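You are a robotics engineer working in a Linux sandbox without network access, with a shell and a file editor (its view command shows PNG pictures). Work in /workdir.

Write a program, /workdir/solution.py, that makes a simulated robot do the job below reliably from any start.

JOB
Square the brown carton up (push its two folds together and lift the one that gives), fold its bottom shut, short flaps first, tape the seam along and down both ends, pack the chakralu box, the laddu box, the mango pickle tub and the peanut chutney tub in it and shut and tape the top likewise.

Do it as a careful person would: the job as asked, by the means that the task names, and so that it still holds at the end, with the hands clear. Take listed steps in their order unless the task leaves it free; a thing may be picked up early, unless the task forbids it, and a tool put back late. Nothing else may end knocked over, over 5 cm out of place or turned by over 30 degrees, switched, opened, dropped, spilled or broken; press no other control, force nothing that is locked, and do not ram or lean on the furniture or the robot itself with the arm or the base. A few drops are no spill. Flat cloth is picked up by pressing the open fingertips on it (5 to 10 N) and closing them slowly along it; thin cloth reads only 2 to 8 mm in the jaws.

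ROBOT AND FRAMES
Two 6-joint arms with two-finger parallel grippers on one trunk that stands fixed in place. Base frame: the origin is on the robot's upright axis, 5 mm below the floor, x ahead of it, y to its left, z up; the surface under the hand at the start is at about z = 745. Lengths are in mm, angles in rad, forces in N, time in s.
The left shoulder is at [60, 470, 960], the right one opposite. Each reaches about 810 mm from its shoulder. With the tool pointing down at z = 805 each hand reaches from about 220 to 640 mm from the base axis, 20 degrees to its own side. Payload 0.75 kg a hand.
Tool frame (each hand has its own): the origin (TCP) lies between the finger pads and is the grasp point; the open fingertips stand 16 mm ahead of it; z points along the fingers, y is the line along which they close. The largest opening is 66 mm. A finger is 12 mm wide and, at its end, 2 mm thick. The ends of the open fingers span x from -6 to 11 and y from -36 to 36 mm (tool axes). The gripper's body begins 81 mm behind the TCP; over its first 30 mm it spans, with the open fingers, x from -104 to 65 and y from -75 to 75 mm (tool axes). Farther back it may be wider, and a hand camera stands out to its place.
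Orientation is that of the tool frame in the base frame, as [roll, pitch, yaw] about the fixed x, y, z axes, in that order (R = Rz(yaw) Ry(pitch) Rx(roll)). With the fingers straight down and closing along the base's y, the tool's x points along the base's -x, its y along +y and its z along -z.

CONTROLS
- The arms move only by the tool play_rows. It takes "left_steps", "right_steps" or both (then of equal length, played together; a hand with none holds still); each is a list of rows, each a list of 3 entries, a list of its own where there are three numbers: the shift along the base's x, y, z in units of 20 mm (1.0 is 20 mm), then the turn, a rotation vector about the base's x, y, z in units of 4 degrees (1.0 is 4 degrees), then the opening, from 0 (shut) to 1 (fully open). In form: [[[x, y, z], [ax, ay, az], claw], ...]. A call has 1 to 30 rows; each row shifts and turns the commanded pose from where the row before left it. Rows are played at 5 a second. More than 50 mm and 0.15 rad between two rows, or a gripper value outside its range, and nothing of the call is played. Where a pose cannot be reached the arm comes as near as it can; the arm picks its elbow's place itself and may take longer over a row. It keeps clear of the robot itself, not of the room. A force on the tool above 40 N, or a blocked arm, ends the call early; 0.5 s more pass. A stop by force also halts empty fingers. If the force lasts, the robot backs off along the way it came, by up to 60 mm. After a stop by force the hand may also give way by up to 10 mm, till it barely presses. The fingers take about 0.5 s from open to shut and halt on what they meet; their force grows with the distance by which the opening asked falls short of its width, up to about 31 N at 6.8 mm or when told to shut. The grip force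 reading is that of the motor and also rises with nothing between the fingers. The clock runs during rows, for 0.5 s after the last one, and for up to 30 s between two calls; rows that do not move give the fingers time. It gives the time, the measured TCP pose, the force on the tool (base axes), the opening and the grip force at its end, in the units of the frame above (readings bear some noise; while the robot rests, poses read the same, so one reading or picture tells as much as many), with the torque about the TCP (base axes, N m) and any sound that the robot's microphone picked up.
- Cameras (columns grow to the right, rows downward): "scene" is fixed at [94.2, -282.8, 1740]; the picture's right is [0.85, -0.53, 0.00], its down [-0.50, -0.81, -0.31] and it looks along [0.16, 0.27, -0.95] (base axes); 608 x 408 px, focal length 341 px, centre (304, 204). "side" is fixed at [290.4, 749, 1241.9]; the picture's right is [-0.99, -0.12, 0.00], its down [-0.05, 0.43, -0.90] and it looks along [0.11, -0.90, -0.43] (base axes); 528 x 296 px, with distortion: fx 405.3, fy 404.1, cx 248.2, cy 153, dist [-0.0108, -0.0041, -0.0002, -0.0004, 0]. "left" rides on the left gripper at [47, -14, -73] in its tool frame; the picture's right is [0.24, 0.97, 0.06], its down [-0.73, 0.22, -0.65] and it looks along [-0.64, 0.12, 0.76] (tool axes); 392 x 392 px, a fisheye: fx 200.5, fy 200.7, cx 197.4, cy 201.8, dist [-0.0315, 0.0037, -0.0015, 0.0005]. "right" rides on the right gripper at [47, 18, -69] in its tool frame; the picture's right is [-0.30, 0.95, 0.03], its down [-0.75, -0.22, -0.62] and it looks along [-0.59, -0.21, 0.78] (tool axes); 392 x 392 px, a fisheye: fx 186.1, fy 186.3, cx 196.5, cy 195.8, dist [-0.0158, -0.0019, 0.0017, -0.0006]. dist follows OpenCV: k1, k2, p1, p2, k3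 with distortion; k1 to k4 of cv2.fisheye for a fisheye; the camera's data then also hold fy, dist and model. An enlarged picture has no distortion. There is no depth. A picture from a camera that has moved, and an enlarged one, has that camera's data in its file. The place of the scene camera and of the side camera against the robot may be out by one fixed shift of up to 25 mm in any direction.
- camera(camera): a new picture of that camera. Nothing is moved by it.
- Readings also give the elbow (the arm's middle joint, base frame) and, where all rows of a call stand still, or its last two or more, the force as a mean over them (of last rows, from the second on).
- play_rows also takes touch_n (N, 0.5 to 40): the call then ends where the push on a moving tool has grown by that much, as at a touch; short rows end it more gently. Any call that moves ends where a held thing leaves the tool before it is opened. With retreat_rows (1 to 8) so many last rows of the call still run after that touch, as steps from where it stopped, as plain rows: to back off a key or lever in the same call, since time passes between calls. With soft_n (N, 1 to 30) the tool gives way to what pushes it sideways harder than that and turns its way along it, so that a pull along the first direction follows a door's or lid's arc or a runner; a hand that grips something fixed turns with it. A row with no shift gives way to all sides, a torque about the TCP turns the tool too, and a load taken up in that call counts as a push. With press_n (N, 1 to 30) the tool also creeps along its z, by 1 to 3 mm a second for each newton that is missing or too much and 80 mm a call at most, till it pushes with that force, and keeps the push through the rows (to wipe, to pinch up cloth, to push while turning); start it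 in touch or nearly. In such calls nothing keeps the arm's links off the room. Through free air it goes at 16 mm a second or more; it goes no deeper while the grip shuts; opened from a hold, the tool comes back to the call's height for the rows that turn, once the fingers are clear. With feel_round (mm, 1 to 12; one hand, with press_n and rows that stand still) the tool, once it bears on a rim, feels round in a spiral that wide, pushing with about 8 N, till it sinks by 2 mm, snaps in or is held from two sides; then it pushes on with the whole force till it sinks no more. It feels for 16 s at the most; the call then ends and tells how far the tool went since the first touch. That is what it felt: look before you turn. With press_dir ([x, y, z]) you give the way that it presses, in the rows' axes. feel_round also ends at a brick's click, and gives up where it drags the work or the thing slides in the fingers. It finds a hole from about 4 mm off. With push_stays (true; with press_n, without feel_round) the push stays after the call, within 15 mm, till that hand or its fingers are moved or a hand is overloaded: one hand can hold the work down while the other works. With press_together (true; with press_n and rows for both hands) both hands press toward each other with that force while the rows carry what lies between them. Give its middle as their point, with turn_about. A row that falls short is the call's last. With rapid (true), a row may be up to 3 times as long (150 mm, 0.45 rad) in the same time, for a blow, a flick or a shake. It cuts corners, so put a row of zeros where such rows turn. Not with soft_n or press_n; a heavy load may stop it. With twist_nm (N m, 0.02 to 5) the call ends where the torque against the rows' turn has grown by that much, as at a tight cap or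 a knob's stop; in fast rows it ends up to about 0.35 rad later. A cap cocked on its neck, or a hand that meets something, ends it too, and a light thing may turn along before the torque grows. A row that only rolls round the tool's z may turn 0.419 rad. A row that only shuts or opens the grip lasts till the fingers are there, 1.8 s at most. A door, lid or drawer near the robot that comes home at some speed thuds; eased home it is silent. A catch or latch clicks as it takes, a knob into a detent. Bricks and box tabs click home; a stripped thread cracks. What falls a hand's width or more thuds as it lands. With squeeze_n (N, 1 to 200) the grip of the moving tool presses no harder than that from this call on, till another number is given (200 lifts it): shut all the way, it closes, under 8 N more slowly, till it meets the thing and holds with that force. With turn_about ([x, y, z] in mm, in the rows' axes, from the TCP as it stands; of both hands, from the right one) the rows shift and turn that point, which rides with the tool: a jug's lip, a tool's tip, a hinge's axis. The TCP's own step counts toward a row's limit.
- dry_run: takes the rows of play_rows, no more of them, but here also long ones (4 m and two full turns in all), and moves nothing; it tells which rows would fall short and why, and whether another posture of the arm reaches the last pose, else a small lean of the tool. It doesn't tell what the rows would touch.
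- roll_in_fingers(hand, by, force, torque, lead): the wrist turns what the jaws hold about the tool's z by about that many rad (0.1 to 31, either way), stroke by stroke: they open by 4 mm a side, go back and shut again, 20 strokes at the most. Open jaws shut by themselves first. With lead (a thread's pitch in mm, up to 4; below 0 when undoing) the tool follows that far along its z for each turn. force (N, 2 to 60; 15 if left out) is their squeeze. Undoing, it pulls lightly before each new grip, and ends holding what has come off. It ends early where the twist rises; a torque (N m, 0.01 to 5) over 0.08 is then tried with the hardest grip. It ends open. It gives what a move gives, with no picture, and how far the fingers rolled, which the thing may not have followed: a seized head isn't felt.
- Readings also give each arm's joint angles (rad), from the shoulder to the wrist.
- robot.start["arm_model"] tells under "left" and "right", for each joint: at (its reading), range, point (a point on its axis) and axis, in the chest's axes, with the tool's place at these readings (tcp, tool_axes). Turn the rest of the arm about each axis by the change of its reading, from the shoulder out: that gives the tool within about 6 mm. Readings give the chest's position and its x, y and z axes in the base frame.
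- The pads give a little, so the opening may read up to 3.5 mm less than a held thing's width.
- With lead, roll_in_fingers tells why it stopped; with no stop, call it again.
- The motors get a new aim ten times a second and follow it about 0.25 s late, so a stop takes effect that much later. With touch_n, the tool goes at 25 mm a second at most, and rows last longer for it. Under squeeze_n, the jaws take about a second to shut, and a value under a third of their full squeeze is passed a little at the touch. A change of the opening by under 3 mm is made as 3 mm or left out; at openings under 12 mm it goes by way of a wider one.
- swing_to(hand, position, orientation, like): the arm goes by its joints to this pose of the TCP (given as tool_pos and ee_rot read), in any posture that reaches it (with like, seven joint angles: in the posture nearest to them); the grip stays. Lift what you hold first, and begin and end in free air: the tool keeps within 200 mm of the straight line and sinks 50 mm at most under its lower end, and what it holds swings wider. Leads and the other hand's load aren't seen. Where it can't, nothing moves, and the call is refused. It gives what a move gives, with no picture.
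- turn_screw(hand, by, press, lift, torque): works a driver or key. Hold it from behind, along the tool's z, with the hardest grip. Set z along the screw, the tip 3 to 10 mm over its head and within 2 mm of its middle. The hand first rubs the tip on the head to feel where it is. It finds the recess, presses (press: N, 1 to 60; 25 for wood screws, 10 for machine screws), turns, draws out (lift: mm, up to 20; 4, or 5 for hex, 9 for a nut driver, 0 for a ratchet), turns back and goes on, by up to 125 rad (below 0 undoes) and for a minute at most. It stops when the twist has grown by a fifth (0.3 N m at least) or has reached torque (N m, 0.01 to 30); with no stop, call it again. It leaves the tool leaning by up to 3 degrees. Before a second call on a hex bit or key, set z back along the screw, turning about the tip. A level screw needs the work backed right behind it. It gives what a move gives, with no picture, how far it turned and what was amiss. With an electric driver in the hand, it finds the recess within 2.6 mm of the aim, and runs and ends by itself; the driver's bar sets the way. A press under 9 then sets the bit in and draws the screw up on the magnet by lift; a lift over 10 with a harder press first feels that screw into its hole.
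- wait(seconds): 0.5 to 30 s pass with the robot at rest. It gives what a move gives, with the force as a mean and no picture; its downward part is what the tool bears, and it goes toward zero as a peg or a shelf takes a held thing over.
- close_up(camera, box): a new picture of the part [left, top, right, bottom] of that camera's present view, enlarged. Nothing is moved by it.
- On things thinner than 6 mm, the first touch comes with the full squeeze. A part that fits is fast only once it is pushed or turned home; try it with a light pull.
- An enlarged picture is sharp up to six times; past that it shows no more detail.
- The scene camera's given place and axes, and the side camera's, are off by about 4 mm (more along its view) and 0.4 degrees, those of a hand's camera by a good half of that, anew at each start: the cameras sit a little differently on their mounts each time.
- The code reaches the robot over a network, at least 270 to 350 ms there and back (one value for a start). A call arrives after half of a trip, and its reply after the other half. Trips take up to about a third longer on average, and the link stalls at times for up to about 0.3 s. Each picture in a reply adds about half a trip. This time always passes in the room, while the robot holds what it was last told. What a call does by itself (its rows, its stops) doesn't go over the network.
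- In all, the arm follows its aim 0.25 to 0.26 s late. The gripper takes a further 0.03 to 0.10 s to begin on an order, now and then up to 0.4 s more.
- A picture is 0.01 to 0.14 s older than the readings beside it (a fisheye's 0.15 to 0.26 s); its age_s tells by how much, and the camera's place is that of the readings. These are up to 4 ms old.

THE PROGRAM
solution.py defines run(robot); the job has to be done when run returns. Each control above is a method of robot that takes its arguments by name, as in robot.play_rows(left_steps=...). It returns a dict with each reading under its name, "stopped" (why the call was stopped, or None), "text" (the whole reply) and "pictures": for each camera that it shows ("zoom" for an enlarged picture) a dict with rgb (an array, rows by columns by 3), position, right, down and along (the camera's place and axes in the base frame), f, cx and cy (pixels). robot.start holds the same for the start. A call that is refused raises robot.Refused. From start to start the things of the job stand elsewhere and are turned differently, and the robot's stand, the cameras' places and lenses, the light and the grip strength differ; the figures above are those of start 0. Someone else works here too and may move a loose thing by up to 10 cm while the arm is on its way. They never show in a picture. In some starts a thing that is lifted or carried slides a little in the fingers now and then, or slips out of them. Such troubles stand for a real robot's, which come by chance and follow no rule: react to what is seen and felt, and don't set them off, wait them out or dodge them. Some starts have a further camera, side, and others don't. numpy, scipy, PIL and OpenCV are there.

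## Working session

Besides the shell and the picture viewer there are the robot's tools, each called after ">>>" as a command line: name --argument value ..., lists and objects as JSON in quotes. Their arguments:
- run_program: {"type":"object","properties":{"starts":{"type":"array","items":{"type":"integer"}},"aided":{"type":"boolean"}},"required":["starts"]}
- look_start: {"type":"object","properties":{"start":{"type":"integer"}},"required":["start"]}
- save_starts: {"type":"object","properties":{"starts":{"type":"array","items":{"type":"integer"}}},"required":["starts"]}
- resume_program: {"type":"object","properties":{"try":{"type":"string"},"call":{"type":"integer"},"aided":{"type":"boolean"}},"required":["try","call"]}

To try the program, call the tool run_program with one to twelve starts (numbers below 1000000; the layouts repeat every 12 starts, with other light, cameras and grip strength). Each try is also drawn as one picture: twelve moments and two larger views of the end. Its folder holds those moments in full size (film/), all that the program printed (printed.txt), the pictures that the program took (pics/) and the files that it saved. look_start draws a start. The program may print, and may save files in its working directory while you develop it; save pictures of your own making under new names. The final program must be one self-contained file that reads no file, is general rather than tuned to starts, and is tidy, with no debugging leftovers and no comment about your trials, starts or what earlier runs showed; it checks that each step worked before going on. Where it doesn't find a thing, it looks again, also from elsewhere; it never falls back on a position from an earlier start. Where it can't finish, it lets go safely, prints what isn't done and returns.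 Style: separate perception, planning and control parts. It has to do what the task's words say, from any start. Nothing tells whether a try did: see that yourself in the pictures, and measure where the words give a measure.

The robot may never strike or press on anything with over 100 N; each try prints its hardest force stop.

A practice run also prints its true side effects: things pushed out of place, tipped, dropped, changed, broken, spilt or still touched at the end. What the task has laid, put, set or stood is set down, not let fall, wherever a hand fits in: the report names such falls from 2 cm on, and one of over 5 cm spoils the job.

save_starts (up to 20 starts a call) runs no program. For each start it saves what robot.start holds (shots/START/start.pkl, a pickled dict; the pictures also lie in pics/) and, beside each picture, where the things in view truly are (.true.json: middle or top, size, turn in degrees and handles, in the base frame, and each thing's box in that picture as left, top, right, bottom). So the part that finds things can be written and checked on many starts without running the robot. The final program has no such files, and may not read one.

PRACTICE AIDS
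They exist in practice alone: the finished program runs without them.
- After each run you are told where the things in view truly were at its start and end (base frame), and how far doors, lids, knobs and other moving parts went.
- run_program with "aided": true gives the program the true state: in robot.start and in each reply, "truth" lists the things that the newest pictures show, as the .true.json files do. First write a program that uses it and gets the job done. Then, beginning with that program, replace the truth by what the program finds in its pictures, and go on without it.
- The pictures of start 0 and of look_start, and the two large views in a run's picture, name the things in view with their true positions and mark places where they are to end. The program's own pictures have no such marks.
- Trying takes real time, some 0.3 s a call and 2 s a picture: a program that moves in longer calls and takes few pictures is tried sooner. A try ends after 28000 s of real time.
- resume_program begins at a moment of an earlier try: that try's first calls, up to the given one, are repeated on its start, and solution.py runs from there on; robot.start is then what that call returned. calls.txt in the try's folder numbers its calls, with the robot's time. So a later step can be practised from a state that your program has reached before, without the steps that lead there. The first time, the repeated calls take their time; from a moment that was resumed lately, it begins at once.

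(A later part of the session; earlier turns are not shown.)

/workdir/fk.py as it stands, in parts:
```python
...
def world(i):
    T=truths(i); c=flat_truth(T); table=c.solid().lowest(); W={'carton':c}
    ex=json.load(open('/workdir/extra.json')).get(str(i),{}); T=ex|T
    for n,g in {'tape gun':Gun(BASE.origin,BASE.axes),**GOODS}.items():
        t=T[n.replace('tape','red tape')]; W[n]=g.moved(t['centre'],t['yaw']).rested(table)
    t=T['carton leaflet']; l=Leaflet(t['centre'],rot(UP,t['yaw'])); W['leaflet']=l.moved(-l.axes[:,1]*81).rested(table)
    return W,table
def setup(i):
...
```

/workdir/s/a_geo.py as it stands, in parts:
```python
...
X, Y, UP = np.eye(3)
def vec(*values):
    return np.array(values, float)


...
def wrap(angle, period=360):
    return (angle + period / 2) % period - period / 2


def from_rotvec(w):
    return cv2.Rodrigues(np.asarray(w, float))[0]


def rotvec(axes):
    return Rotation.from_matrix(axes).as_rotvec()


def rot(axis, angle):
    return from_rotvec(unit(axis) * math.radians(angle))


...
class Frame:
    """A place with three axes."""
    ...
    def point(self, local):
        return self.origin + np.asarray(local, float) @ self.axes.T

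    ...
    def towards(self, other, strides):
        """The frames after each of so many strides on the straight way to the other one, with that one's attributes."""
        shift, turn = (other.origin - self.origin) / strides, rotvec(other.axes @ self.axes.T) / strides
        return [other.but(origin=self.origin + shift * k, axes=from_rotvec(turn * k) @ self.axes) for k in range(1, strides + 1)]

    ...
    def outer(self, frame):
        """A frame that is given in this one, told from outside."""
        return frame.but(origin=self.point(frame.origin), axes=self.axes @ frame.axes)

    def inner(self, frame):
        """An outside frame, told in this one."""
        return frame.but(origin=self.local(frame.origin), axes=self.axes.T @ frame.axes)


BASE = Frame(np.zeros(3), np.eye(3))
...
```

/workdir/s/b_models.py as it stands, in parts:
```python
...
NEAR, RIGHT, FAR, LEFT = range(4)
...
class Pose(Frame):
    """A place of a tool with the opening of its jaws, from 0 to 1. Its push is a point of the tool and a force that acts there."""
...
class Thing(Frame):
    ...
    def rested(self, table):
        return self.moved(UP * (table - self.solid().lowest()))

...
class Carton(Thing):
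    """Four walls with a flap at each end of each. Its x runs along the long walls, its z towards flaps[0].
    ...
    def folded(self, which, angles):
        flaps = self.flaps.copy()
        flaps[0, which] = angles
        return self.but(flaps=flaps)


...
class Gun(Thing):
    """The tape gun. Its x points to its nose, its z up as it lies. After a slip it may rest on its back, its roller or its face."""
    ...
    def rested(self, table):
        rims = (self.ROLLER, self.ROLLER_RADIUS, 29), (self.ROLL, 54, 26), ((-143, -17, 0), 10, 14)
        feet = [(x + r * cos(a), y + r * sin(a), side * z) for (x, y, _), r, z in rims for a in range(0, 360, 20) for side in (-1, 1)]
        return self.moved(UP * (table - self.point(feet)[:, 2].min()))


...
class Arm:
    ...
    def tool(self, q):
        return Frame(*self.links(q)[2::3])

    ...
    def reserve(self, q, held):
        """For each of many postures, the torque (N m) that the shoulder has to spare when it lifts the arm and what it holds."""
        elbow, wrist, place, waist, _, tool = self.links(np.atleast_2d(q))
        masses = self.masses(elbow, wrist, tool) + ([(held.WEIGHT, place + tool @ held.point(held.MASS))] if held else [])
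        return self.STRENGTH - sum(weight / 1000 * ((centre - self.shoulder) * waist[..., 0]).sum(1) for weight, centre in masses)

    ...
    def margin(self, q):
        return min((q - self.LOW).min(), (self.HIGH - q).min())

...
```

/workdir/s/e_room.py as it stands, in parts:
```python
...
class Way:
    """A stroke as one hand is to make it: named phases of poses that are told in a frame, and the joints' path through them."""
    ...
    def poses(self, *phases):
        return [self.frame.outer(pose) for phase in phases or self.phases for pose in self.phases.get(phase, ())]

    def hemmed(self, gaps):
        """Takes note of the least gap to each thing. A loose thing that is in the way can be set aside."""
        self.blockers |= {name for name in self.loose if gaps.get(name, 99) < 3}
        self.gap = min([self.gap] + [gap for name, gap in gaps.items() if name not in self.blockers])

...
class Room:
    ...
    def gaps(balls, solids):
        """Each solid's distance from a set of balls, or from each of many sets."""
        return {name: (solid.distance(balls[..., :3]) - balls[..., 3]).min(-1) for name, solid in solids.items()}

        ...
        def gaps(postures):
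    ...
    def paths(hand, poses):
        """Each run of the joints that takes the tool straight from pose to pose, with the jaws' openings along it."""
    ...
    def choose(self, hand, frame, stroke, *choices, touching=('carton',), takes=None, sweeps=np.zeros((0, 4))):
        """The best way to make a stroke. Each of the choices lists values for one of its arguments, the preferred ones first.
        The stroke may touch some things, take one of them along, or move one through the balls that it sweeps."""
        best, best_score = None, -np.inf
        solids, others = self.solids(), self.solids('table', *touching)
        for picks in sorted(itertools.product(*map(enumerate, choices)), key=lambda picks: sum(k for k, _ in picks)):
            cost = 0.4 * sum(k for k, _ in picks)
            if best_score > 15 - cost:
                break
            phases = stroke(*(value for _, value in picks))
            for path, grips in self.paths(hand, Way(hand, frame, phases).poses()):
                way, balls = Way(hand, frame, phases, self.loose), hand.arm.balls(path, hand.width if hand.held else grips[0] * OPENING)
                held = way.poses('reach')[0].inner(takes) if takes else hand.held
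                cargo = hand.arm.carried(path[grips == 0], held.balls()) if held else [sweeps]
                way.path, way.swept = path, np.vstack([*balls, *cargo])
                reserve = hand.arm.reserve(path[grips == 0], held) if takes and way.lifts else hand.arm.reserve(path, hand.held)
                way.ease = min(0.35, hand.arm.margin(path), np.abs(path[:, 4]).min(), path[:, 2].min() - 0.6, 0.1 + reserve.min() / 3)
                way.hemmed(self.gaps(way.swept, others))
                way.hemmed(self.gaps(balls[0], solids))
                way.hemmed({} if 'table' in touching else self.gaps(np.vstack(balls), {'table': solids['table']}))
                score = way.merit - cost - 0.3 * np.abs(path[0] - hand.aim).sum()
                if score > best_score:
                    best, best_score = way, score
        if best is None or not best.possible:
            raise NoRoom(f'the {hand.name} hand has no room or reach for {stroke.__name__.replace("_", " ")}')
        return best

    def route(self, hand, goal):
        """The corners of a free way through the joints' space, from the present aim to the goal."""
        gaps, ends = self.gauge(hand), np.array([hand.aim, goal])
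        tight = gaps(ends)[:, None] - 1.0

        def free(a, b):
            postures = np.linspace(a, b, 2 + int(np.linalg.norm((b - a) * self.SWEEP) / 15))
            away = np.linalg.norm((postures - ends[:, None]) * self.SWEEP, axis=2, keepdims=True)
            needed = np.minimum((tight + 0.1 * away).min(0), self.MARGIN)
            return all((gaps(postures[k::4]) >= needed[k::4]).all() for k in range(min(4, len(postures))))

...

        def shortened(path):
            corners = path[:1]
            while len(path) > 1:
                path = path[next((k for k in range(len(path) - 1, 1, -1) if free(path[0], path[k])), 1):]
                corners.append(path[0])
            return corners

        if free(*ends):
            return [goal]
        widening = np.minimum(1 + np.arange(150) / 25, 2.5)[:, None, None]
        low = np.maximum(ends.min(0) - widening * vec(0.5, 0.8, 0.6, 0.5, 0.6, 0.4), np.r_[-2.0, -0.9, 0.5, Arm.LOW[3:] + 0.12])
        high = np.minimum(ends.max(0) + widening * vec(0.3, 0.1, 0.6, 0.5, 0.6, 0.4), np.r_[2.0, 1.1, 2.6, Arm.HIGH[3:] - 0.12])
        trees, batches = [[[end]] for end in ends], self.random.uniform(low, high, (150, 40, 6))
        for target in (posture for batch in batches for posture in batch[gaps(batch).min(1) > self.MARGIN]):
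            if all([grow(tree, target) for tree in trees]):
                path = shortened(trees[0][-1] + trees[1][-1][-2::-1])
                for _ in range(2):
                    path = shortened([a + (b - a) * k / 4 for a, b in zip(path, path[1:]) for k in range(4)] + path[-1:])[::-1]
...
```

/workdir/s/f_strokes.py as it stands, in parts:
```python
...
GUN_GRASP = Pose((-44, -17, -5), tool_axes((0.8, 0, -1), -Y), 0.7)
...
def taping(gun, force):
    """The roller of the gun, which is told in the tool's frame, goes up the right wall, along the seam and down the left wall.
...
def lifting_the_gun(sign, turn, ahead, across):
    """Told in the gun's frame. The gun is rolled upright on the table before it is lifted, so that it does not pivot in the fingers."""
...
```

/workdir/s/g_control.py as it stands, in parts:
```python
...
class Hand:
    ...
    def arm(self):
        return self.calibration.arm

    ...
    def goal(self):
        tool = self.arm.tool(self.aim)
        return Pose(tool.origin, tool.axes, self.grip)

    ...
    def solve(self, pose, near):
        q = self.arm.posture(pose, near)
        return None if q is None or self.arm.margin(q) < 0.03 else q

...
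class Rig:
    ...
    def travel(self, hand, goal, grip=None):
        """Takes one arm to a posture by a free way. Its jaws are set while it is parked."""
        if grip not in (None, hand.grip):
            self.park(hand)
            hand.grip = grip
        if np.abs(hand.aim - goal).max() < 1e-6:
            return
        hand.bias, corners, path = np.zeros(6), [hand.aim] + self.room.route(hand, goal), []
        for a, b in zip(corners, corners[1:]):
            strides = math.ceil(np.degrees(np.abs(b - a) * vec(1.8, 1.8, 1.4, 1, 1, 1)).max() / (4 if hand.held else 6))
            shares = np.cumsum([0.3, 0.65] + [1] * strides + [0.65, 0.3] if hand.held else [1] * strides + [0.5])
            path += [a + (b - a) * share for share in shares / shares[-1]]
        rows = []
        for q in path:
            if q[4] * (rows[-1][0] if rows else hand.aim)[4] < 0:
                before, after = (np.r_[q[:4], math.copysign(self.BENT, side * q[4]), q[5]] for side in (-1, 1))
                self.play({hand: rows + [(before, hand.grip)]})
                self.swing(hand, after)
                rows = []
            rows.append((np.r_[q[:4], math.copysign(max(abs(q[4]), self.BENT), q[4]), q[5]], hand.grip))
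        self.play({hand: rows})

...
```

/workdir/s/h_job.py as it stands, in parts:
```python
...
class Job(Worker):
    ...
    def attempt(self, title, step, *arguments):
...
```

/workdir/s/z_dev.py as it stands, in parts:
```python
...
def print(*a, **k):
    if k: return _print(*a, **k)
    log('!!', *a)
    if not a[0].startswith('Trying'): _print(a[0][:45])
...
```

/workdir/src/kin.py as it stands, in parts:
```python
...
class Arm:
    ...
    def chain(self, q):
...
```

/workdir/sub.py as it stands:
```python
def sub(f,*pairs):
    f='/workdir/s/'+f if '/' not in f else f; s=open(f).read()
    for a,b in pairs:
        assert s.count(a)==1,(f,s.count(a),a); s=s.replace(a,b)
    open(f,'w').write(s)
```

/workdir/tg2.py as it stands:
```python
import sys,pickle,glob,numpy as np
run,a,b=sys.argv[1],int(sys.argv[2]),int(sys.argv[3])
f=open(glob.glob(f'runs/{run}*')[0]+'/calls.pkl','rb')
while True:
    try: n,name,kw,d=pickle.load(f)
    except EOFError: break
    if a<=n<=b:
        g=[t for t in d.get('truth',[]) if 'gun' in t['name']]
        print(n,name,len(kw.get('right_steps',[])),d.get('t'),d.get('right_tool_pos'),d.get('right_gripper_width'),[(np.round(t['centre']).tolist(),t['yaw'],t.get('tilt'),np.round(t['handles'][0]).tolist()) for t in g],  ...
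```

```bash
cd /workdir
cat > q3.py <<'E'
import sys; L=[int(a) for a in sys.argv[1:]]
from fk import *
for i in L:
    r,job=setup(i); tv=job.rig.travel; pl=job.rig.play; Z=[]
    def play(paths,**k):
        for h,p in paths.items(): Z.extend(h.arm.tool(q).origin for q,_ in p)
        pl(paths,**k)
    def travel(hand,goal,grip=None):
        a=hand.aim; Z.clear(); t=time.time(); tv(hand,goal,grip)
        if hand.held and Z: print(i,job.todo[0][0][:13],np.degrees(a).round().astype(int),np.degrees(goal).round().astype(int),'rows',len(Z),'zmax %d'%max(z[2] for z in Z),'ends %d %d'%(Z[0][2],Z[-1][2]),'%.1fs'%(time.time()-t))
    job.rig.travel=travel; job.rig.play=play
    while job.todo and job.attempt(*job.todo[0]): job.todo.pop(0)
E
python3 q3.py 0 1 5 7 2>&1 | tail -40 | sed 's/  */ /g'; sed -n '/^class Arm/,$p' s/b_models.py | head -24; sed -n '/^class Frame/,/^def block/p' s/a_geo.py | head -70
```

```text
0 tape the bott [ 28 22 129 -71 86 -134] [-13 34 78 69 74 -53] rows 135 zmax 1518 ends 910 978 1.3s
0 tape the bott [ 76 6 74 -44 67 33] [ 28 22 129 -71 86 -134] rows 131 zmax 1563 ends 1190 910 1.7s
0 pack the chak [ 34 35 85 -22 39 46] [ 60 39 50 -24 83 71] rows 33 zmax 1028 ends 840 984 0.1s
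0 pack the ladd [ 48 13 126 -39 43 108] [ 58 32 62 -25 77 72] rows 35 zmax 1132 ends 840 982 0.1s
0 pack the mang [ 15 5 137 17 61 -156] [ 52 17 86 -18 52 67] rows 74 zmax 1099 ends 838 986 0.1s
0 pack the pean [ 8 3 140 38 16 -59] [ 39 40 49 28 101 -137] rows 41 zmax 994 ends 838 986 0.1s
0 tape the top [ 28 22 129 -71 86 -134] [-13 41 81 72 71 -63] rows 137 zmax 1554 ends 914 904 1.5s
0 tape the top [ 76 5 89 -49 58 44] [ 28 22 129 -71 86 -134] rows 92 zmax 1479 ends 1116 910 1.8s
1 tape the bott [-14 50 73 87 71 165] [-13 35 79 70 74 -54] rows 76 zmax 1519 ends 912 969 1.0s
1 tape the bott [ 76 6 76 -45 66 34] [-14 50 73 87 71 165] rows 101 zmax 1550 ends 1178 902 0.9s
1 pack the chak [ 23 37 84 -16 35 33] [ 60 39 51 -25 81 72] rows 28 zmax 1033 ends 831 975 0.1s
1 pack the ladd [ 23 27 103 11 74 -160] [ 58 32 64 -25 75 73] rows 69 zmax 1051 ends 826 973 0.1s
1 pack the mang [ 9 12 128 35 18 -55] [ 52 18 87 -18 51 68] rows 39 zmax 1092 ends 831 977 0.1s
1 pack the pean [ -6 2 144 52 20 -85] [ 39 40 51 28 100 -138] rows 44 zmax 1046 ends 830 977 0.1s
1 tape the top [-14 50 73 87 71 165] [-13 42 81 73 71 -64] rows 95 zmax 1595 ends 909 895 0.5s
1 tape the top [ 76 5 91 -50 56 46] [-14 50 73 87 71 165] rows 149 zmax 1524 ends 1104 902 0.8s
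5 tape the bott [ -2 45 83 85 76 160] [-13 35 78 69 74 -54] rows 94 zmax 1651 ends 912 971 0.6s
5 tape the bott [ 76 6 76 -44 66 34] [ -2 45 83 85 76 160] rows 93 zmax 1486 ends 1183 904 1.4s
5 pack the chak [ 19 10 131 -30 16 45] [ 60 39 51 -25 81 71] rows 37 zmax 1044 ends 831 977 0.1s
5 pack the ladd [ 24 34 91 -28 40 63] [ 58 32 64 -25 76 72] rows 24 zmax 1032 ends 832 975 0.1s
5 pack the mang [ 2 4 140 49 26 -93] [ 52 18 87 -18 51 68] rows 49 zmax 1042 ends 831 979 0.1s
5 pack the pean [ 17 14 125 -31 19 50] [ 39 40 50 28 100 -138] rows 56 zmax 1036 ends 831 979 0.1s
5 tape the top [ -2 45 83 85 76 160] [-13 42 81 72 71 -63] rows 85 zmax 1465 ends 912 897 1.0s
5 tape the top [ 76 5 90 -50 57 46] [ -2 45 83 85 76 160] rows 120 zmax 1676 ends 1108 904 1.2s
7 tape the bott [-34 30 114 56 98 136] [-13 35 78 69 74 -53] rows 109 zmax 1594 ends 907 972 1.5s
7 tape the bott [ 76 6 76 -44 66 34] [-34 30 114 56 98 136] rows 123 zmax 1463 ends 1180 905 3.0s
7 pack the chak [ 13 28 100 12 75 -158] [ 60 39 51 -25 81 71] rows 66 zmax 1039 ends 830 977 0.1s
7 pack the ladd [ 34 -3 151 -55 24 98] [ 59 39 51 -25 81 71] rows 44 zmax 1054 ends 830 975 0.1s
7 pack the mang [ 21 50 59 8 96 -162] [ 52 18 87 -18 51 68] rows 67 zmax 1002 ends 831 979 0.1s
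7 pack the pean [ 10 20 114 38 36 -83] [ 39 40 50 28 100 -138] rows 32 zmax 999 ends 834 979 0.1s
7 tape the top [-34 30 114 56 98 136] [-13 42 81 72 71 -63] rows 126 zmax 1634 ends 906 898 1.2s
7 tape the top [ 76 5 90 -50 57 46] [-34 30 114 56 98 136] rows 147 zmax 1530 ends 1106 905 2.9s
class Arm:
    """The kinematics of one arm, whose joints and base may stand a little off what is read."""
    UPPER, CRANK, FORE, HAND, STRENGTH = 305.9, 0.1965, 300.0, 200.0, 10.7
    LOW = vec(-3.054, -1.815, 0.035, -3.054, -1.832, -3.054)
    HIGH = vec(3.054, 1.221, 3.106, 3.054, 2.199, 3.054)

    def __init__(self, side, offsets=(0,) * 6, shift=(0, 0, 0), tilt=(0, 0)):
        self.side, self.offsets = side, np.radians(offsets)
        self.shoulder, self.base = vec(60, 470 * side, 959.8) + shift, from_rotvec(np.radians([*tilt, 0]))
        self.signs = vec(-side, 1, 1, -side, 1, -side)

    @staticmethod
    def turns(axis, angles):
        """Rotations about y (axis 1) or z (axis 2), as many as there are angles."""
        i, j = (axis + 1) % 3, (axis + 2) % 3
        turns = np.zeros(np.shape(angles) + (3, 3))
        turns[..., axis, axis] = 1
        turns[..., i, i] = turns[..., j, j] = np.cos(angles)
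        turns[..., j, i] = np.sin(angles)
        turns[..., i, j] = -turns[..., j, i]
        return turns

    def links(self, q):
        """For one posture or many: the elbow's, wrist's and tool's places, and the axes after joints 1, 4 and 6."""
class Frame:
    """A place with three axes."""

    def __init__(self, origin, axes):
        self.origin, self.axes = np.asarray(origin, float), np.asarray(axes, float)

    @property
    def yaw(self):
        return math.degrees(math.atan2(self.axes[1, 0], self.axes[0, 0]))

    def point(self, local):
        return self.origin + np.asarray(local, float) @ self.axes.T

    def local(self, point):
        return (point - self.origin) @ self.axes

    def but(self, **changes):
        """A copy that differs in these attributes."""
        other = copy.copy(self)
        other.__dict__.update(changes)
        return other

    def moved(self, shift, turn=0.0):
        return self.but(origin=self.origin + shift, axes=rot(UP, turn) @ self.axes)

    def near(self, other, distance, turn):
        return math.dist(self.origin[:2], other.origin[:2]) <= distance and abs(wrap(self.yaw - other.yaw)) <= turn

    def towards(self, other, strides):
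        """The frames after each of so many strides on the straight way to the other one, with that one's attributes."""
        shift, turn = (other.origin - self.origin) / strides, rotvec(other.axes @ self.axes.T) / strides
        return [other.but(origin=self.origin + shift * k, axes=from_rotvec(turn * k) @ self.axes) for k in range(1, strides + 1)]

    def strides(self, other, distance, turn):
        """How many strides of at most this distance and turn lead to the other frame."""
        angle = math.degrees(math.acos(np.clip((np.sum(self.axes * other.axes) - 1) / 2, -1, 1)))
        return max(1, math.ceil(max(math.dist(self.origin, other.origin) / distance, angle / turn) - 0.01))

    def outer(self, frame):
        """A frame that is given in this one, told from outside."""
        return frame.but(origin=self.point(frame.origin), axes=self.axes @ frame.axes)

    def inner(self, frame):
        """An outside frame, told in this one."""
        return frame.but(origin=self.local(frame.origin), axes=self.axes.T @ frame.axes)


BASE = Frame(np.zeros(3), np.eye(3))


class Boxes:
    """A solid made of boxes, each given by its centre, axes and half sizes."""

    def __init__(self, boxes):
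        self.centres, self.axes, self.halves = (np.array(column, float) for column in zip(*boxes))

    def __iter__(self):
        return zip(self.centres, self.axes, self.halves)

    def placed(self, frame):
        return Boxes(zip(frame.point(self.centres), frame.axes @ self.axes, self.halves))

    def lowest(self):
        return (self.centres[:, 2] - (np.abs(self.axes[:, 2]) * self.halves).sum(1)).min()

    def turned_in(self, vectors):
        """The vectors in the axes of each box."""
        return (vectors @ self.axes.transpose(1, 0, 2).reshape(3, -1)).reshape(vectors.shape[:-1] + self.halves.shape)

    def distance(self, points):
```

```bash
cd /workdir && cat > q4.py <<'E'
import sys; L=[int(a) for a in sys.argv[1:]]
from fk import *
def arch(a,b,rise,way_round=0):
    *_,z,w=Rotation.from_matrix(b.axes@a.axes.T).as_quat(); yaw=wrap(2*math.degrees(math.atan2(z,w))); tilt=rotvec(rot(UP,-yaw)@b.axes@a.axes.T)
    yaw-=math.copysign(360,yaw)*way_round
    top=max(a.origin[2],b.origin[2])+rise
    return [a]+[Pose((*(a.origin+(b.origin-a.origin)*t)[:2],top),rot(UP,yaw*t)@from_rotvec(tilt*t)@a.axes,0.) for t in np.linspace(0,1,13)]+[b]
for i in L:
    r,job=setup(i); W,table=world(i); R=job.room; R.table=table; h=job.right; gun=W['tape gun']
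    c=Carton(job.TAPING.origin,job.TAPING.axes,90).folded([0,1,2,3],90).rested(table)
    held=GUN_GRASP.inner(Gun(BASE.origin,BASE.axes)); ready=c.outer(taping(held,5)['ready'][0])
    d=gun.point(GUN_GRASP.origin)-h.arm.shoulder; print('==',i,gun.origin.round(),round(gun.yaw),'rel',round(gun.yaw-math.degrees(math.atan2(d[1],d[0]))),'dist',round(math.hypot(*d[:2])))
    out=[]
    for sign,turn,ahead in itertools.product((1,-1),(0,30,-30,60,-60),(0,-60,60)):
        ph=lifting_the_gun(sign,turn,ahead,0); P=Way(h,gun,ph).poses(); n=len(P)
        for path,g in R.paths(h,P+arch(P[-1],ready,30)):
            if path[-1][4]>0:
                out.append((min(h.arm.margin(path),np.abs(path[:,4]).min()),sign,turn,ahead,round(h.arm.margin(path),2),round(np.abs(path[:,4]).min(),2),round(h.arm.reserve(path[g==0],held).min(),1),np.degrees(path[0]).round().astype(int).tolist()))
    print('  ',len(out),*['\n    '+str([float(x) if not isinstance(x,list) else x for x in o[1:]]) for o in sorted(out,key=lambda o:-o[0])[:3]])
E
python3 q4.py 0 1 2 3 4 5 6 7 8 9 10 11 2>&1 | tail -60
```

```text
== 0 [ 429. -516.  774.] -39 rel -33 dist 326
   0
== 1 [ 700. -401.  765.] 8 rel 4 dist 600
   0
== 2 [ 419. -451.  770.] 74 rel 78 dist 364
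   10 
    [-1.0, 30.0, 0.0, 0.62, 0.67, 1.3, [-24, 20, 118, 46, 59, 51]] 
    [-1.0, 30.0, -60.0, 0.62, 0.71, 1.3, [-24, 20, 118, 46, 59, 51]] 
    [-1.0, 30.0, 60.0, 0.62, 0.64, 1.3, [-24, 20, 118, 46, 59, 51]]
== 3 [ 537. -444.  765.] 44 rel 46 dist 457
   6 
    [-1.0, 60.0, -60.0, 0.61, 0.43, 1.3, [-16, 23, 113, 60, 39, 74]] 
    [-1.0, 60.0, 0.0, 0.61, 0.4, 1.3, [-16, 23, 113, 60, 39, 74]] 
    [-1.0, 60.0, 60.0, 0.61, 0.38, 1.3, [-16, 23, 113, 60, 39, 74]]
== 4 [ 542. -364.  768.] -30 rel -45 dist 450
   0
== 5 [ 726. -307.  767.] 56 rel 46 dist 666
   0
== 6 [ 550. -310.  773.] 48 rel 34 dist 487
   3 
    [-1.0, 60.0, -60.0, 0.61, 0.26, 1.3, [3, 23, 110, 60, 31, 87]] 
    [-1.0, 60.0, 0.0, 0.61, 0.23, 1.3, [3, 23, 110, 60, 31, 87]] 
    [-1.0, 60.0, 60.0, 0.61, 0.21, 1.3, [3, 23, 110, 60, 31, 87]]
== 7 [ 405. -450.  768.] 35 rel 38 dist 319
   5 
    [-1.0, 60.0, 60.0, 0.45, 0.39, 1.3, [-23, 4, 145, 77, 33, 54]] 
    [-1.0, 60.0, 0.0, 0.37, 0.42, 1.3, [-23, 4, 145, 77, 33, 54]] 
    [-1.0, 60.0, -60.0, 0.32, 0.45, 1.3, [-23, 4, 145, 77, 33, 54]]
== 8 [ 678. -332.  760.] -33 rel -47 dist 590
   2 
    [1.0, -60.0, 60.0, 0.3, 0.29, 0.0, [25, 44, 75, -45, 48, -95]] 
    [1.0, -60.0, 0.0, 0.3, 0.26, 0.2, [25, 44, 75, -45, 48, -95]]
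== 9 [ 560. -366.  764.] -45 rel -60 dist 473
   0
== 10 [ 673. -446.  767.] 42 rel 43 dist 591
   3 
    [-1.0, 60.0, 0.0, 0.33, 0.41, 0.4, [-11, 42, 77, 45, 45, 99]] 
    [-1.0, 60.0, -60.0, 0.33, 0.42, 0.4, [-11, 42, 77, 45, 45, 99]] 
    [-1.0, 60.0, 60.0, 0.33, 0.4, 0.1, [-11, 42, 77, 45, 45, 99]]
== 11 [ 482. -432.  771.] -3 rel -7 dist 378
   0
```

```bash
cd /workdir && cat > q2.py <<'E'
from sub import sub
sub('e_room.py',
("""                way.hemmed(self.gaps(way.swept, others))
""","""                if isinstance(takes, Gun) and way.lifts:  # a wound-up wrist could only be unwound by a somersault of the gun
                    way.ease = min(way.ease, 2.9 - abs(path[-1, 3] + path[-1, 5]))
                way.hemmed(self.gaps(way.swept, others))
"""))
E
python3 q2.py; python3 q3.py 0 1 2 3 4 5 6 7 8 9 10 11 2>&1 | grep -v pack | tail -50 | sed 's/  */ /g' | cut -c1-170
```

```text
0 tape the bott [ 31 18 138 98 -80 50] [-13 34 78 69 74 -53] rows 75 zmax 1167 ends 911 978 0.3s
0 tape the bott [ 76 6 74 -44 67 33] [ 31 18 138 98 -80 50] rows 76 zmax 1396 ends 1187 910 0.5s
0 tape the top [ 31 18 138 98 -80 50] [-13 41 81 72 71 -63] rows 53 zmax 1142 ends 913 904 0.2s
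0 tape the top [ 76 5 89 -49 58 44] [ 31 18 138 98 -80 50] rows 55 zmax 1108 ends 1108 910 0.1s
1 tape the bott [ -14 46 81 -100 -83 -21] [-13 35 79 70 74 -54] rows 74 zmax 1109 ends 905 969 0.5s
1 tape the bott [ 76 6 76 -45 66 34] [ -14 46 81 -100 -83 -21] rows 77 zmax 1178 ends 1178 902 0.4s
1 tape the top [ -14 46 81 -100 -83 -21] [-13 42 81 73 71 -64] rows 76 zmax 1292 ends 904 895 0.3s
1 tape the top [ 76 5 91 -50 56 46] [ -14 46 81 -100 -83 -21] rows 90 zmax 1335 ends 1101 902 0.4s
2 tape the bott [-28 13 152 127 68 -93] [-13 34 78 69 74 -53] rows 34 zmax 974 ends 908 974 0.2s
2 tape the bott [ 76 6 75 -44 67 33] [-28 13 152 127 68 -93] rows 75 zmax 1378 ends 1187 906 1.0s
2 tape the top [-28 13 152 127 68 -93] [-13 41 81 72 71 -63] rows 33 zmax 923 ends 907 900 0.3s
2 tape the top [ 76 5 90 -50 57 45] [-28 13 152 127 68 -93] rows 91 zmax 1150 ends 1109 906 0.5s
3 tape the bott [ -27 36 101 -102 -84 -31] [-13 35 79 70 74 -54] rows 57 zmax 1154 ends 905 970 0.4s
3 tape the bott [ 76 6 76 -45 66 34] [ -27 36 101 -102 -84 -31] rows 96 zmax 1298 ends 1179 903 0.8s
3 tape the top [ -27 36 101 -102 -84 -31] [-13 42 81 73 71 -64] rows 76 zmax 1095 ends 904 895 0.3s
3 tape the top [ 76 5 91 -50 56 46] [ -27 36 101 -102 -84 -31] rows 123 zmax 1186 ends 1103 903 0.3s
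4 tape the bott [ 20 15 147 48 -65 61] [-13 35 78 69 74 -53] rows 78 zmax 1372 ends 906 972 0.1s
4 tape the bott [ 76 6 76 -44 66 34] [ 20 15 147 48 -65 61] rows 54 zmax 1177 ends 1177 904 0.3s
4 tape the top [ 20 15 147 48 -65 61] [-13 42 81 72 71 -63] rows 57 zmax 960 ends 903 898 0.2s
4 tape the top [ 76 5 90 -50 57 46] [ 20 15 147 48 -65 61] rows 44 zmax 1102 ends 1102 904 0.1s
5 tape the bott [ -2 45 83 -95 -76 -20] [-13 35 78 69 74 -54] rows 69 zmax 1254 ends 908 971 0.5s
5 tape the bott [ 76 6 76 -44 66 34] [ -2 45 83 -95 -76 -20] rows 53 zmax 1179 ends 1179 904 0.2s
5 tape the top [ -2 45 83 -95 -76 -20] [-13 42 81 72 71 -63] rows 61 zmax 1034 ends 908 897 0.3s
5 tape the top [ 76 5 90 -50 57 46] [ -2 45 83 -95 -76 -20] rows 48 zmax 1109 ends 1106 904 0.2s
6 tape the bott [ -9 38 95 -93 -75 -26] [-13 34 78 69 74 -53] rows 57 zmax 1160 ends 913 978 0.4s
6 tape the bott [ 76 6 74 -44 67 33] [ -9 38 95 -93 -75 -26] rows 53 zmax 1199 ends 1186 911 0.3s
6 tape the top [ -9 38 95 -93 -75 -26] [-13 41 81 72 71 -63] rows 51 zmax 1068 ends 913 903 0.2s
6 tape the top [ 76 5 89 -50 57 45] [ -9 38 95 -93 -75 -26] rows 50 zmax 1111 ends 1111 911 0.3s
7 tape the bott [-34 13 154 131 69 -96] [-13 35 78 69 74 -53] rows 35 zmax 973 ends 905 972 0.1s
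7 tape the bott [ 76 6 76 -44 66 34] [-34 13 154 131 69 -96] rows 83 zmax 1265 ends 1179 904 0.3s
7 tape the top [-34 13 154 131 69 -96] [-13 42 81 72 71 -63] rows 35 zmax 954 ends 905 898 0.2s
7 tape the top [ 76 5 90 -50 57 46] [-34 13 154 131 69 -96] rows 90 zmax 1255 ends 1109 904 0.4s
8 tape the bott [ 15 44 87 77 -56 25] [-13 35 79 70 74 -55] rows 42 zmax 1101 ends 900 964 0.1s
8 tape the bott [ 76 5 77 -45 65 35] [ 15 44 87 77 -56 25] rows 84 zmax 1493 ends 1172 897 0.3s
8 tape the top [ 20 37 101 76 -61 32] [-13 42 81 73 71 -64] rows 48 zmax 924 ends 896 890 0.2s
8 tape the top [ 76 5 91 -51 56 47] [ 20 37 101 76 -61 32] rows 44 zmax 1095 ends 1095 897 0.1s
9 tape the bott [ 20 26 123 -128 56 81] [-13 35 79 70 74 -54] rows 101 zmax 1317 ends 903 968 1.1s
9 tape the bott [ 76 6 76 -45 66 34] [ 20 26 123 -128 56 81] rows 35 zmax 1174 ends 1174 901 0.2s
9 tape the top [ 20 26 123 -128 56 81] [-13 42 81 73 71 -64] rows 80 zmax 1278 ends 904 894 0.3s
9 tape the top [ 76 5 91 -50 56 46] [ 20 26 123 -128 56 81] rows 36 zmax 1101 ends 1101 901 0.1s
10 tape the bott [-22 37 100 121 49 -69] [-13 35 78 69 74 -54] rows 26 zmax 971 ends 904 971 0.1s
10 tape the bott [ 76 6 76 -44 66 34] [-22 37 100 121 49 -69] rows 68 zmax 1178 ends 1178 903 0.3s
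10 tape the top [-22 37 100 121 49 -69] [-13 42 81 72 71 -63] rows 17 zmax 913 ends 904 897 0.0s
10 tape the top [ 76 5 90 -50 57 46] [-22 37 100 121 49 -69] rows 80 zmax 1396 ends 1105 903 0.4s
11 tape the bott [ 36 19 136 83 -73 49] [-13 34 78 69 74 -53] rows 62 zmax 1168 ends 910 975 0.4s
11 tape the bott [ 76 6 75 -44 67 33] [ 36 19 136 83 -73 49] rows 79 zmax 1270 ends 1183 908 0.6s
11 tape the top [ 27 28 118 103 -84 40] [-13 41 81 72 71 -63] rows 56 zmax 989 ends 908 901 0.2s
11 tape the top [ 76 5 90 -50 57 45] [ 27 28 118 103 -84 40] rows 48 zmax 1105 ends 1105 908 0.2s
```

```bash
cd /workdir && grep -H "play_rows.*left the tool" runs/08[5-9]*/log.txt runs/091*/log.txt | cut -c1-110; for a in "088_start40" "088_start43" "088_start45" "091_start37" "091_start38"; do for n in $(grep "play_rows.*left the tool" runs/$a/log.txt | sed 's/#\([0-9]*\).*/\1/' | head -2); do echo $a; python3 tg2.py $a $((n-3)) $n | cut -c1-170; done; done
```

```text
runs/088_start37/log.txt:#138 play_rows stopped in row 6 (left hand): the held thing left the tool; the comman
runs/088_start37/log.txt:#736 play_rows stopped in row 6 (left hand): the held thing left the tool; the comman
runs/088_start38/log.txt:#483 play_rows stopped in row 6 (left hand): the held thing left the tool; the comman
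runs/088_start39/log.txt:#145 play_rows stopped in row 8 (right hand): the held thing left the tool; the comma
runs/088_start40/log.txt:#308 play_rows stopped in row 10 (right hand): the held thing left the tool; the comm
runs/088_start43/log.txt:#535 play_rows stopped in row 15 (right hand): the held thing left the tool; the comm
runs/088_start45/log.txt:#404 play_rows stopped in row 20 (right hand): the held thing left the tool; the comm
runs/091_start36/log.txt:#594 play_rows heard: thud | stopped in row 14 (right hand): the held thing left the 
runs/091_start37/log.txt:#466 play_rows stopped in row 15 (right hand): the held thing left the tool; the comm
runs/091_start37/log.txt:#1049 play_rows heard: thud | stopped in row 15 (right hand): the held thing left the
runs/091_start37/log.txt:#1100 play_rows heard: thud | stopped in row 16 (right hand): the held thing left the
runs/091_start38/log.txt:#481 play_rows stopped in row 6 (left hand): the held thing left the tool; the comman
runs/091_start41/log.txt:#924 play_rows the head leant on something, up to 4 N | heard: thud | stopped in row 
088_start40
305 play_rows 24 795.5 [620.9, -368.3, 1134.5] 20.7 [([620.0, -431.0, 1138.0], -85.0, 77, [609.0, -337.0, 1143.0])]  []
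306 swing_to 0 796.6 [618.4, -351.5, 1138.8] 20.7 [([623.0, -414.0, 1140.0], -80.0, 79, [603.0, -321.0, 1148.0])]  []
307 play_rows 14 800.4 [625.6, -332.5, 1034.3] 20.9 [([623.0, -369.0, 982.0], -98.0, 80, [619.0, -328.0, 1068.0])]  []
308 play_rows 13 803.6 [621.9, -370.5, 984.9] 0.0 [([559.0, -321.0, 788.0], 124.0, 90, [610.0, -399.0, 770.0])] stopped in row 10 (right hand): the held thing left the to
088_start43
532 play_rows 20 1491.6 [434.4, -454.5, 1402.2] 21.8 [([415.0, -428.0, 1447.0], 136.0, 93, [436.0, -455.0, 1358.0])]  []
533 play_rows 18 1496.0 [615.2, -594.4, 1147.8] 21.8 [([619.0, -524.0, 1153.0], 79.0, 79, [605.0, -616.0, 1133.0])]  []
534 swing_to 0 1497.2 [616.4, -602.4, 1162.2] 21.8 [([623.0, -529.0, 1168.0], 80.0, 84, [608.0, -621.0, 1149.0])]  []
535 play_rows 19 1501.6 [644.7, -461.1, 1015.0] 0.0 [([606.0, -438.0, 788.0], 88.0, 90, [603.0, -531.0, 770.0])] stopped in row 15 (right hand): the held thing left the t
088_start45
401 play_rows 19 1072.4 [622.7, -350.5, 1171.9] 21.8 [([607.0, -340.0, 1232.0], -41.0, 85, [600.0, -348.0, 1138.0])]  []
402 swing_to 0 1073.6 [617.8, -330.4, 1171.2] 21.8 [([601.0, -322.0, 1232.0], -38.0, 85, [594.0, -329.0, 1137.0])]  []
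403 play_rows 24 1079.2 [595.2, -282.8, 1061.7] 21.8 [([614.0, -340.0, 1069.0], -57.0, 80, [561.0, -264.0, 1085.0])]  []
404 play_rows 24 1084.6 [608.2, -364.3, 968.1] 0.0 [([561.0, -360.0, 784.0], 125.0, 90, [614.0, -437.0, 767.0])] stopped in row 20 (right hand): the held thing left the t
091_start37
463 play_rows 7 1222.3 [655.9, -414.1, 761.2] 45.6 [([690.0, -388.0, 765.0], 23.0, 0, [611.0, -440.0, 765.0])]  []
464 play_rows 3 1224.0 [656.4, -414.8, 761.4] 21.8 [([691.0, -388.0, 765.0], 23.0, 0, [611.0, -440.0, 765.0])]  []
465 wait 0 1225.4 [656.4, -414.8, 761.4] 21.8 [([691.0, -388.0, 765.0], 23.0, 0, [611.0, -440.0, 765.0])]  []
466 play_rows 15 1229.8 [601.0, -439.8, 830.9] 0.0 [([629.0, -410.0, 765.0], 29.0, 0, [556.0, -470.0, 765.0])] stopped in row 15 (right hand): the held thing left the too
091_start37
1046 play_rows 26 2953.7 [566.4, -638.1, 1109.7] 21.6 [([602.0, -674.0, 1130.0], -43.0, 86, [533.0, -611.0, 1113.0])]  []
1047 play_rows 26 2959.8 [429.1, -464.9, 1478.6] 21.6 [([444.0, -479.0, 1520.0], -54.0, 86, [414.0, -441.0, 1438.0])]  []
1048 play_rows 26 2966.0 [608.2, -418.1, 1312.5] 21.6 [([616.0, -389.0, 1314.0], 84.0, 82, [608.0, -482.0, 1294.0])]  []
1049 play_rows 24 2970.2 [647.6, -415.8, 1050.4] 0.0 [([555.0, -372.0, 785.0], 75.0, 90, [531.0, -462.0, 768.0])] stopped in row 15 (right hand): the held thing left the 
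091_start38
478 play_rows 0 1221.0 [183.9, -541.7, 1001.6] 65.8 []  []
479 play_rows 0 1223.8 [183.9, -541.7, 1001.6] 65.8 []  []
480 wait 0 1225.1 [183.9, -541.7, 1001.6] 65.8 []  []
481 play_rows 0 1227.8 [184.1, -541.5, 1001.6] 65.8 [] stopped in row 6 (left hand): the held thing left the tool; the commanded pose is now the measured one []
```

```bash
cd /workdir && cat > q2.py <<'E'
from sub import sub
sub('e_room.py',
("""    def route(self, hand, goal):
        \"\"\"The corners of a free way through the joints' space, from the present aim to the goal.\"\"\"
""","""    @staticmethod
    def arch(hand, start, goal, rise):
        \"\"\"The joints' run that takes the tool up, over and down from one posture to the other, and tilts a load no more than need be.
        Where the wrist is straight at the goal, the run ends just short of it.\"\"\"
        a, b = hand.arm.tool(start), hand.arm.tool(goal)
        twist = wrap(2 * math.degrees(math.atan2(*Rotation.from_matrix(b.axes @ a.axes.T).as_quat()[2:])))
        tilt, (low, high) = rotvec(rot(UP, -twist) @ b.axes @ a.axes.T), sorted([a.origin[2], b.origin[2]])
        for turn in (twist, twist - math.copysign(360, twist)):
            poses = [a] + [Frame(np.minimum(a.origin + (b.origin - a.origin) * t + UP * rise, (np.inf, np.inf, max(high, low + rise))),
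                                 rot(UP, turn * t) @ from_rotvec(tilt * t) @ a.axes) for t in np.linspace(0, 1, 13)] + [b]
            run = [start]
            for stop in (stop for near, far in zip(poses, poses[1:]) for stop in near.towards(far, near.strides(far, 15, 3))):
                q = hand.solve(stop, run[-1])
                if q is None or abs(q[4]) < 0.04 or np.abs(q - run[-1]).max() > 0.6:
                    break
                run.append(q)
            miss = run[-1] - goal
            if np.abs(miss if goal[4] else [*miss[:3], miss[4], miss[3] + miss[5]]).max() < 0.12:
                return run
        return []

    def ferries(self, hand, goal):
        \"\"\"Runs of the joints that take a load to the goal, the lowest first.
        The gun may go by a posture in which it hangs nose down from a straight wrist, which can swing over there.\"\"\"
        hubs = []
        if isinstance(hand.held, Gun):
            bend = 90 + math.degrees(math.asin(hand.held.axes[2, 0]))
            hubs = [np.radians([waist, lean, bend - lean, 0, 0, 0]) for lean in (38, 32, 24) for waist in (0, 12, -12)]
        for rise in range(0, 300, 25):
            yield self.arch(hand, hand.aim, goal, rise)
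            for hub in hubs:
                there = self.arch(hand, hand.aim, hub, rise)
                back = there and self.arch(hand, goal, hub, max(0, rise - 150))
                yield back and there + back[::-1]

    def route(self, hand, goal):
        \"\"\"The corners of a free way through the joints' space, from the present aim to the goal.\"\"\"
"""),
("""        def free(a, b):
            postures = np.linspace(a, b, 2 + int(np.linalg.norm((b - a) * self.SWEEP) / 15))
""","""        def free(*corners):
            postures = np.vstack([np.linspace(a, b, 2 + int(np.linalg.norm((b - a) * self.SWEEP) / 15))[1:] for a, b in zip(corners, corners[1:])])
"""),
("""        if free(*ends):
            return [goal]
""","""        for run in itertools.chain(self.ferries(hand, goal) if hand.held else (), [[hand.aim]]):
            if run and free(*run, goal):
                return run[1:] + [goal]
"""))
sub('g_control.py',
("""        hand.bias, corners, path = np.zeros(6), [hand.aim] + self.room.route(hand, goal), []
        for a, b in zip(corners, corners[1:]):
            strides = math.ceil(np.degrees(np.abs(b - a) * vec(1.8, 1.8, 1.4, 1, 1, 1)).max() / (4 if hand.held else 6))
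            shares = np.cumsum([0.3, 0.65] + [1] * strides + [0.65, 0.3] if hand.held else [1] * strides + [0.5])
            path += [a + (b - a) * share for share in shares / shares[-1]]
""","""        hand.bias, corners, path = np.zeros(6), np.array([hand.aim] + self.room.route(hand, goal)), []
        for leg in [corners] if hand.held else map(np.array, zip(corners, corners[1:])):
            marks = np.r_[0, np.degrees(np.abs(np.diff(leg, axis=0)) * vec(1.8, 1.8, 1.4, 1, 1, 1)).max(1).cumsum()]
            strides = math.ceil(marks[-1] / (4 if hand.held else 6))
            shares = np.cumsum([0.3, 0.65] + [1] * strides + [0.65, 0.3] if hand.held else [1] * strides + [0.5])
            path += list(np.transpose([np.interp(shares / shares[-1] * marks[-1], marks, joint) for joint in leg.T]))
"""))
E
python3 q2.py; sed -n '/def links/,/def margin/p' s/b_models.py | head -60; python3 q3.py 0 1 2 4 9 2>&1 | tail -50 | sed 's/  */ /g' | cut -c1-170
```

```text
    def links(self, q):
        """For one posture or many: the elbow's, wrist's and tool's places, and the axes after joints 1, 4 and 6."""
        a = ((q + self.offsets) * self.signs).T
        waist = self.base @ self.turns(2, a[0])
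        elbow = self.shoulder + (waist @ self.turns(1, a[1] + self.CRANK))[..., 2] * self.UPPER
        fore = waist @ self.turns(1, a[1] + a[2]) @ self.turns(2, a[3])
        wrist = elbow + fore[..., 2] * self.FORE
        tool = fore @ self.turns(1, a[4]) @ self.turns(2, a[5])
        return elbow, wrist, wrist + tool[..., 2] * self.HAND, waist, fore, tool

    def tool(self, q):
        return Frame(*self.links(q)[2::3])

    def torques(self, q, point, force):
        """The torque (N m) about each joint of a force that acts at a point."""
        elbow, wrist, _, waist, fore, tool = self.links(q)
        pivots = np.array([self.shoulder, self.shoulder, elbow, wrist, wrist, wrist])
        axes = np.array([waist[:, 2], waist[:, 1], waist[:, 1], fore[:, 2], fore[:, 1], tool[:, 2]])
        return (np.cross(point - pivots, force / 1000) * axes).sum(1) * self.signs

    def masses(self, elbow, wrist, tool):
        """The weights and centres of upper arm, forearm and hand."""
        return [(7.85, (self.shoulder + 2 * elbow) / 3), (6.87, (elbow + wrist) / 2), (8.83, wrist + tool @ vec(-12, 0, 90))]

    def own_torques(self, q):
        """The torque (N m) of the arm's own weight about each joint."""
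        elbow, wrist, _, _, _, tool = self.links(q)
        masses = zip(self.masses(elbow, wrist, tool), (2, 3, 6))
        return sum(self.torques(q, centre, -UP * weight) * (np.arange(6) < joints) for (weight, centre), joints in masses)

    def reserve(self, q, held):
        """For each of many postures, the torque (N m) that the shoulder has to spare when it lifts the arm and what it holds."""
        elbow, wrist, place, waist, _, tool = self.links(np.atleast_2d(q))
        masses = self.masses(elbow, wrist, tool) + ([(held.WEIGHT, place + tool @ held.point(held.MASS))] if held else [])
        return self.STRENGTH - sum(weight / 1000 * ((centre - self.shoulder) * waist[..., 0]).sum(1) for weight, centre in masses)

    def postures(self, tool):
        """The joint angles that put the tool there, with the wrist bent either way."""
        w = (tool.origin - tool.axes[:, 2] * self.HAND - self.shoulder) @ self.base
        c = (w @ w - self.UPPER ** 2 - self.FORE ** 2) / (2 * self.UPPER * self.FORE)
        if abs(c) > 1:
            return []
        bend = math.acos(c)
        lean = math.atan2(math.hypot(w[0], w[1]), w[2]) - math.atan2(self.FORE * math.sin(bend), self.UPPER + self.FORE * c)
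        first = math.atan2(w[1], w[0]), lean - self.CRANK, bend + self.CRANK
        m = (self.base @ self.turns(2, first[0]) @ self.turns(1, lean + bend)).T @ tool.axes
        tilt = math.acos(min(1.0, max(-1.0, m[2, 2])))
        wrists = [(math.atan2(s * m[1, 2], s * m[0, 2]), s * tilt, math.atan2(s * m[2, 1], -s * m[2, 0])) for s in (1, -1)]
        return [vec(*first, *wrist) * self.signs - self.offsets for wrist in wrists]

    def posture(self, tool, near):
        """Of the postures, the one that is next to the given one; None if the tool cannot get there."""
        return min((near + wrap(q - near, 2 * math.pi) for q in self.postures(tool)), key=lambda q: np.abs(q - near).sum(), default=None)

    def margin(self, q):
0 tape the bott [ 31 18 138 98 -80 50] [-13 34 78 69 74 -53] rows 67 zmax 1163 ends 911 978 1.1s
0 tape the bott [ 76 6 74 -44 67 33] [ 31 18 138 98 -80 50] rows 67 zmax 1395 ends 1187 910 1.9s
0 pack the chak [ 34 35 85 -22 39 46] [ 60 39 50 -24 83 71] rows 29 zmax 1026 ends 840 984 0.2s
0 pack the ladd [ 48 13 126 -39 43 108] [ 58 32 62 -25 77 72] rows 34 zmax 1009 ends 838 982 0.1s
0 pack the mang [ 15 5 137 17 61 -156] [ 52 17 86 -18 52 67] rows 69 zmax 1012 ends 840 986 0.1s
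0 pack the pean [ 8 3 140 38 16 -59] [ 39 40 49 28 101 -137] rows 54 zmax 1012 ends 839 986 0.1s
0 tape the top [ 31 18 138 98 -80 50] [-13 41 81 72 71 -63] rows 57 zmax 1064 ends 913 904 1.1s
0 tape the top [ 76 5 89 -49 58 44] [ 31 18 138 98 -80 50] rows 43 zmax 1108 ends 1108 910 1.6s
1 tape the bott [ -14 46 81 -100 -83 -21] [-13 35 79 70 74 -54] rows 56 zmax 1107 ends 905 969 1.3s
1 tape the bott [ 76 6 76 -45 66 34] [ -14 46 81 -100 -83 -21] rows 68 zmax 1178 ends 1178 902 1.9s
1 pack the chak [ 23 37 84 -16 35 33] [ 60 39 51 -25 81 72] rows 32 zmax 1002 ends 833 975 0.1s
1 pack the ladd [ 23 27 103 11 74 -160] [ 58 32 64 -25 75 73] rows 72 zmax 1000 ends 831 973 0.2s
1 pack the mang [ 9 12 128 35 18 -55] [ 52 18 87 -18 51 68] rows 40 zmax 1003 ends 831 977 0.1s
1 pack the pean [ -6 2 144 52 20 -85] [ 39 40 51 28 100 -138] rows 52 zmax 1003 ends 830 977 0.1s
1 tape the top [ -14 46 81 -100 -83 -21] [-13 42 81 73 71 -64] rows 66 zmax 1500 ends 908 895 1.1s
1 tape the top [ 76 5 91 -50 56 46] [ -14 46 81 -100 -83 -21] rows 78 zmax 1365 ends 1107 902 1.8s
2 tape the bott [-28 13 152 127 68 -93] [-13 34 78 69 74 -53] rows 30 zmax 974 ends 908 974 2.0s
2 tape the bott [ 76 6 75 -44 67 33] [-28 13 152 127 68 -93] rows 61 zmax 1377 ends 1188 906 3.2s
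2 pack the chak [ 17 12 128 22 16 -34] [ 60 39 50 -25 82 71] rows 48 zmax 1007 ends 836 980 0.1s
2 pack the ladd [ 27 54 51 12 98 -154] [ 58 32 63 -25 76 72] rows 63 zmax 1091 ends 835 978 0.2s
2 pack the mang [ 42 -2 148 -52 23 90] [ 52 17 86 -18 52 68] rows 37 zmax 1008 ends 835 982 0.1s
2 pack the pean [ 7 5 138 14 61 -160] [ 39 40 50 28 101 -138] rows 46 zmax 1008 ends 836 982 0.1s
2 tape the top [-28 13 152 127 68 -93] [-13 41 81 72 71 -63] rows 44 zmax 1000 ends 909 900 0.5s
2 tape the top [ 76 5 90 -50 57 45] [-28 13 152 127 68 -93] rows 75 zmax 1109 ends 1109 906 0.3s
4 tape the bott [ 20 15 147 48 -65 61] [-13 35 78 69 74 -53] rows 73 zmax 1366 ends 906 972 0.8s
4 tape the bott [ 76 6 76 -44 66 34] [ 20 15 147 48 -65 61] rows 49 zmax 1177 ends 1177 904 1.4s
4 pack the chak [ 24 0 147 -53 21 87] [ 60 39 51 -25 81 71] rows 52 zmax 1005 ends 832 977 0.1s
4 pack the ladd [ 22 33 91 9 80 -163] [ 58 32 64 -25 76 72] rows 72 zmax 1003 ends 834 975 0.2s
4 pack the mang [ 37 13 127 15 64 -157] [ 52 18 87 -18 51 68] rows 61 zmax 1010 ends 831 979 0.3s
4 pack the pean [ 14 7 137 19 59 -153] [ 39 40 50 28 100 -138] rows 45 zmax 1005 ends 833 979 0.1s
4 tape the top [ 20 15 147 48 -65 61] [-13 42 81 72 71 -63] rows 48 zmax 1024 ends 904 898 0.9s
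4 tape the top [ 76 5 90 -50 57 46] [ 20 15 147 48 -65 61] rows 37 zmax 1102 ends 1102 904 1.3s
9 tape the bott [ 20 26 123 -128 56 81] [-13 35 79 70 74 -54] rows 70 zmax 1001 ends 905 968 0.6s
9 tape the bott [ 76 6 76 -45 66 34] [ 20 26 123 -128 56 81] rows 36 zmax 1177 ends 1177 901 0.3s
9 pack the chak [ 9 23 111 19 67 -147] [ 60 39 52 -25 81 72] rows 72 zmax 1001 ends 831 974 0.2s
9 pack the ladd [ 22 37 86 20 76 -139] [ 58 32 64 -25 75 73] rows 64 zmax 999 ends 830 972 0.1s
9 pack the mang [ 28 2 144 -52 26 97] [ 52 18 87 -18 51 68] rows 35 zmax 1002 ends 829 976 0.1s
9 pack the pean [ 25 8 136 30 52 -138] [ 39 40 51 28 100 -138] rows 44 zmax 1002 ends 830 976 0.1s
9 tape the top [ 20 26 123 -128 56 81] [-13 42 81 73 71 -64] rows 74 zmax 994 ends 905 894 0.5s
9 tape the top [ 76 5 91 -50 56 46] [ 20 26 123 -128 56 81] rows 32 zmax 1103 ends 1103 901 0.1s
```

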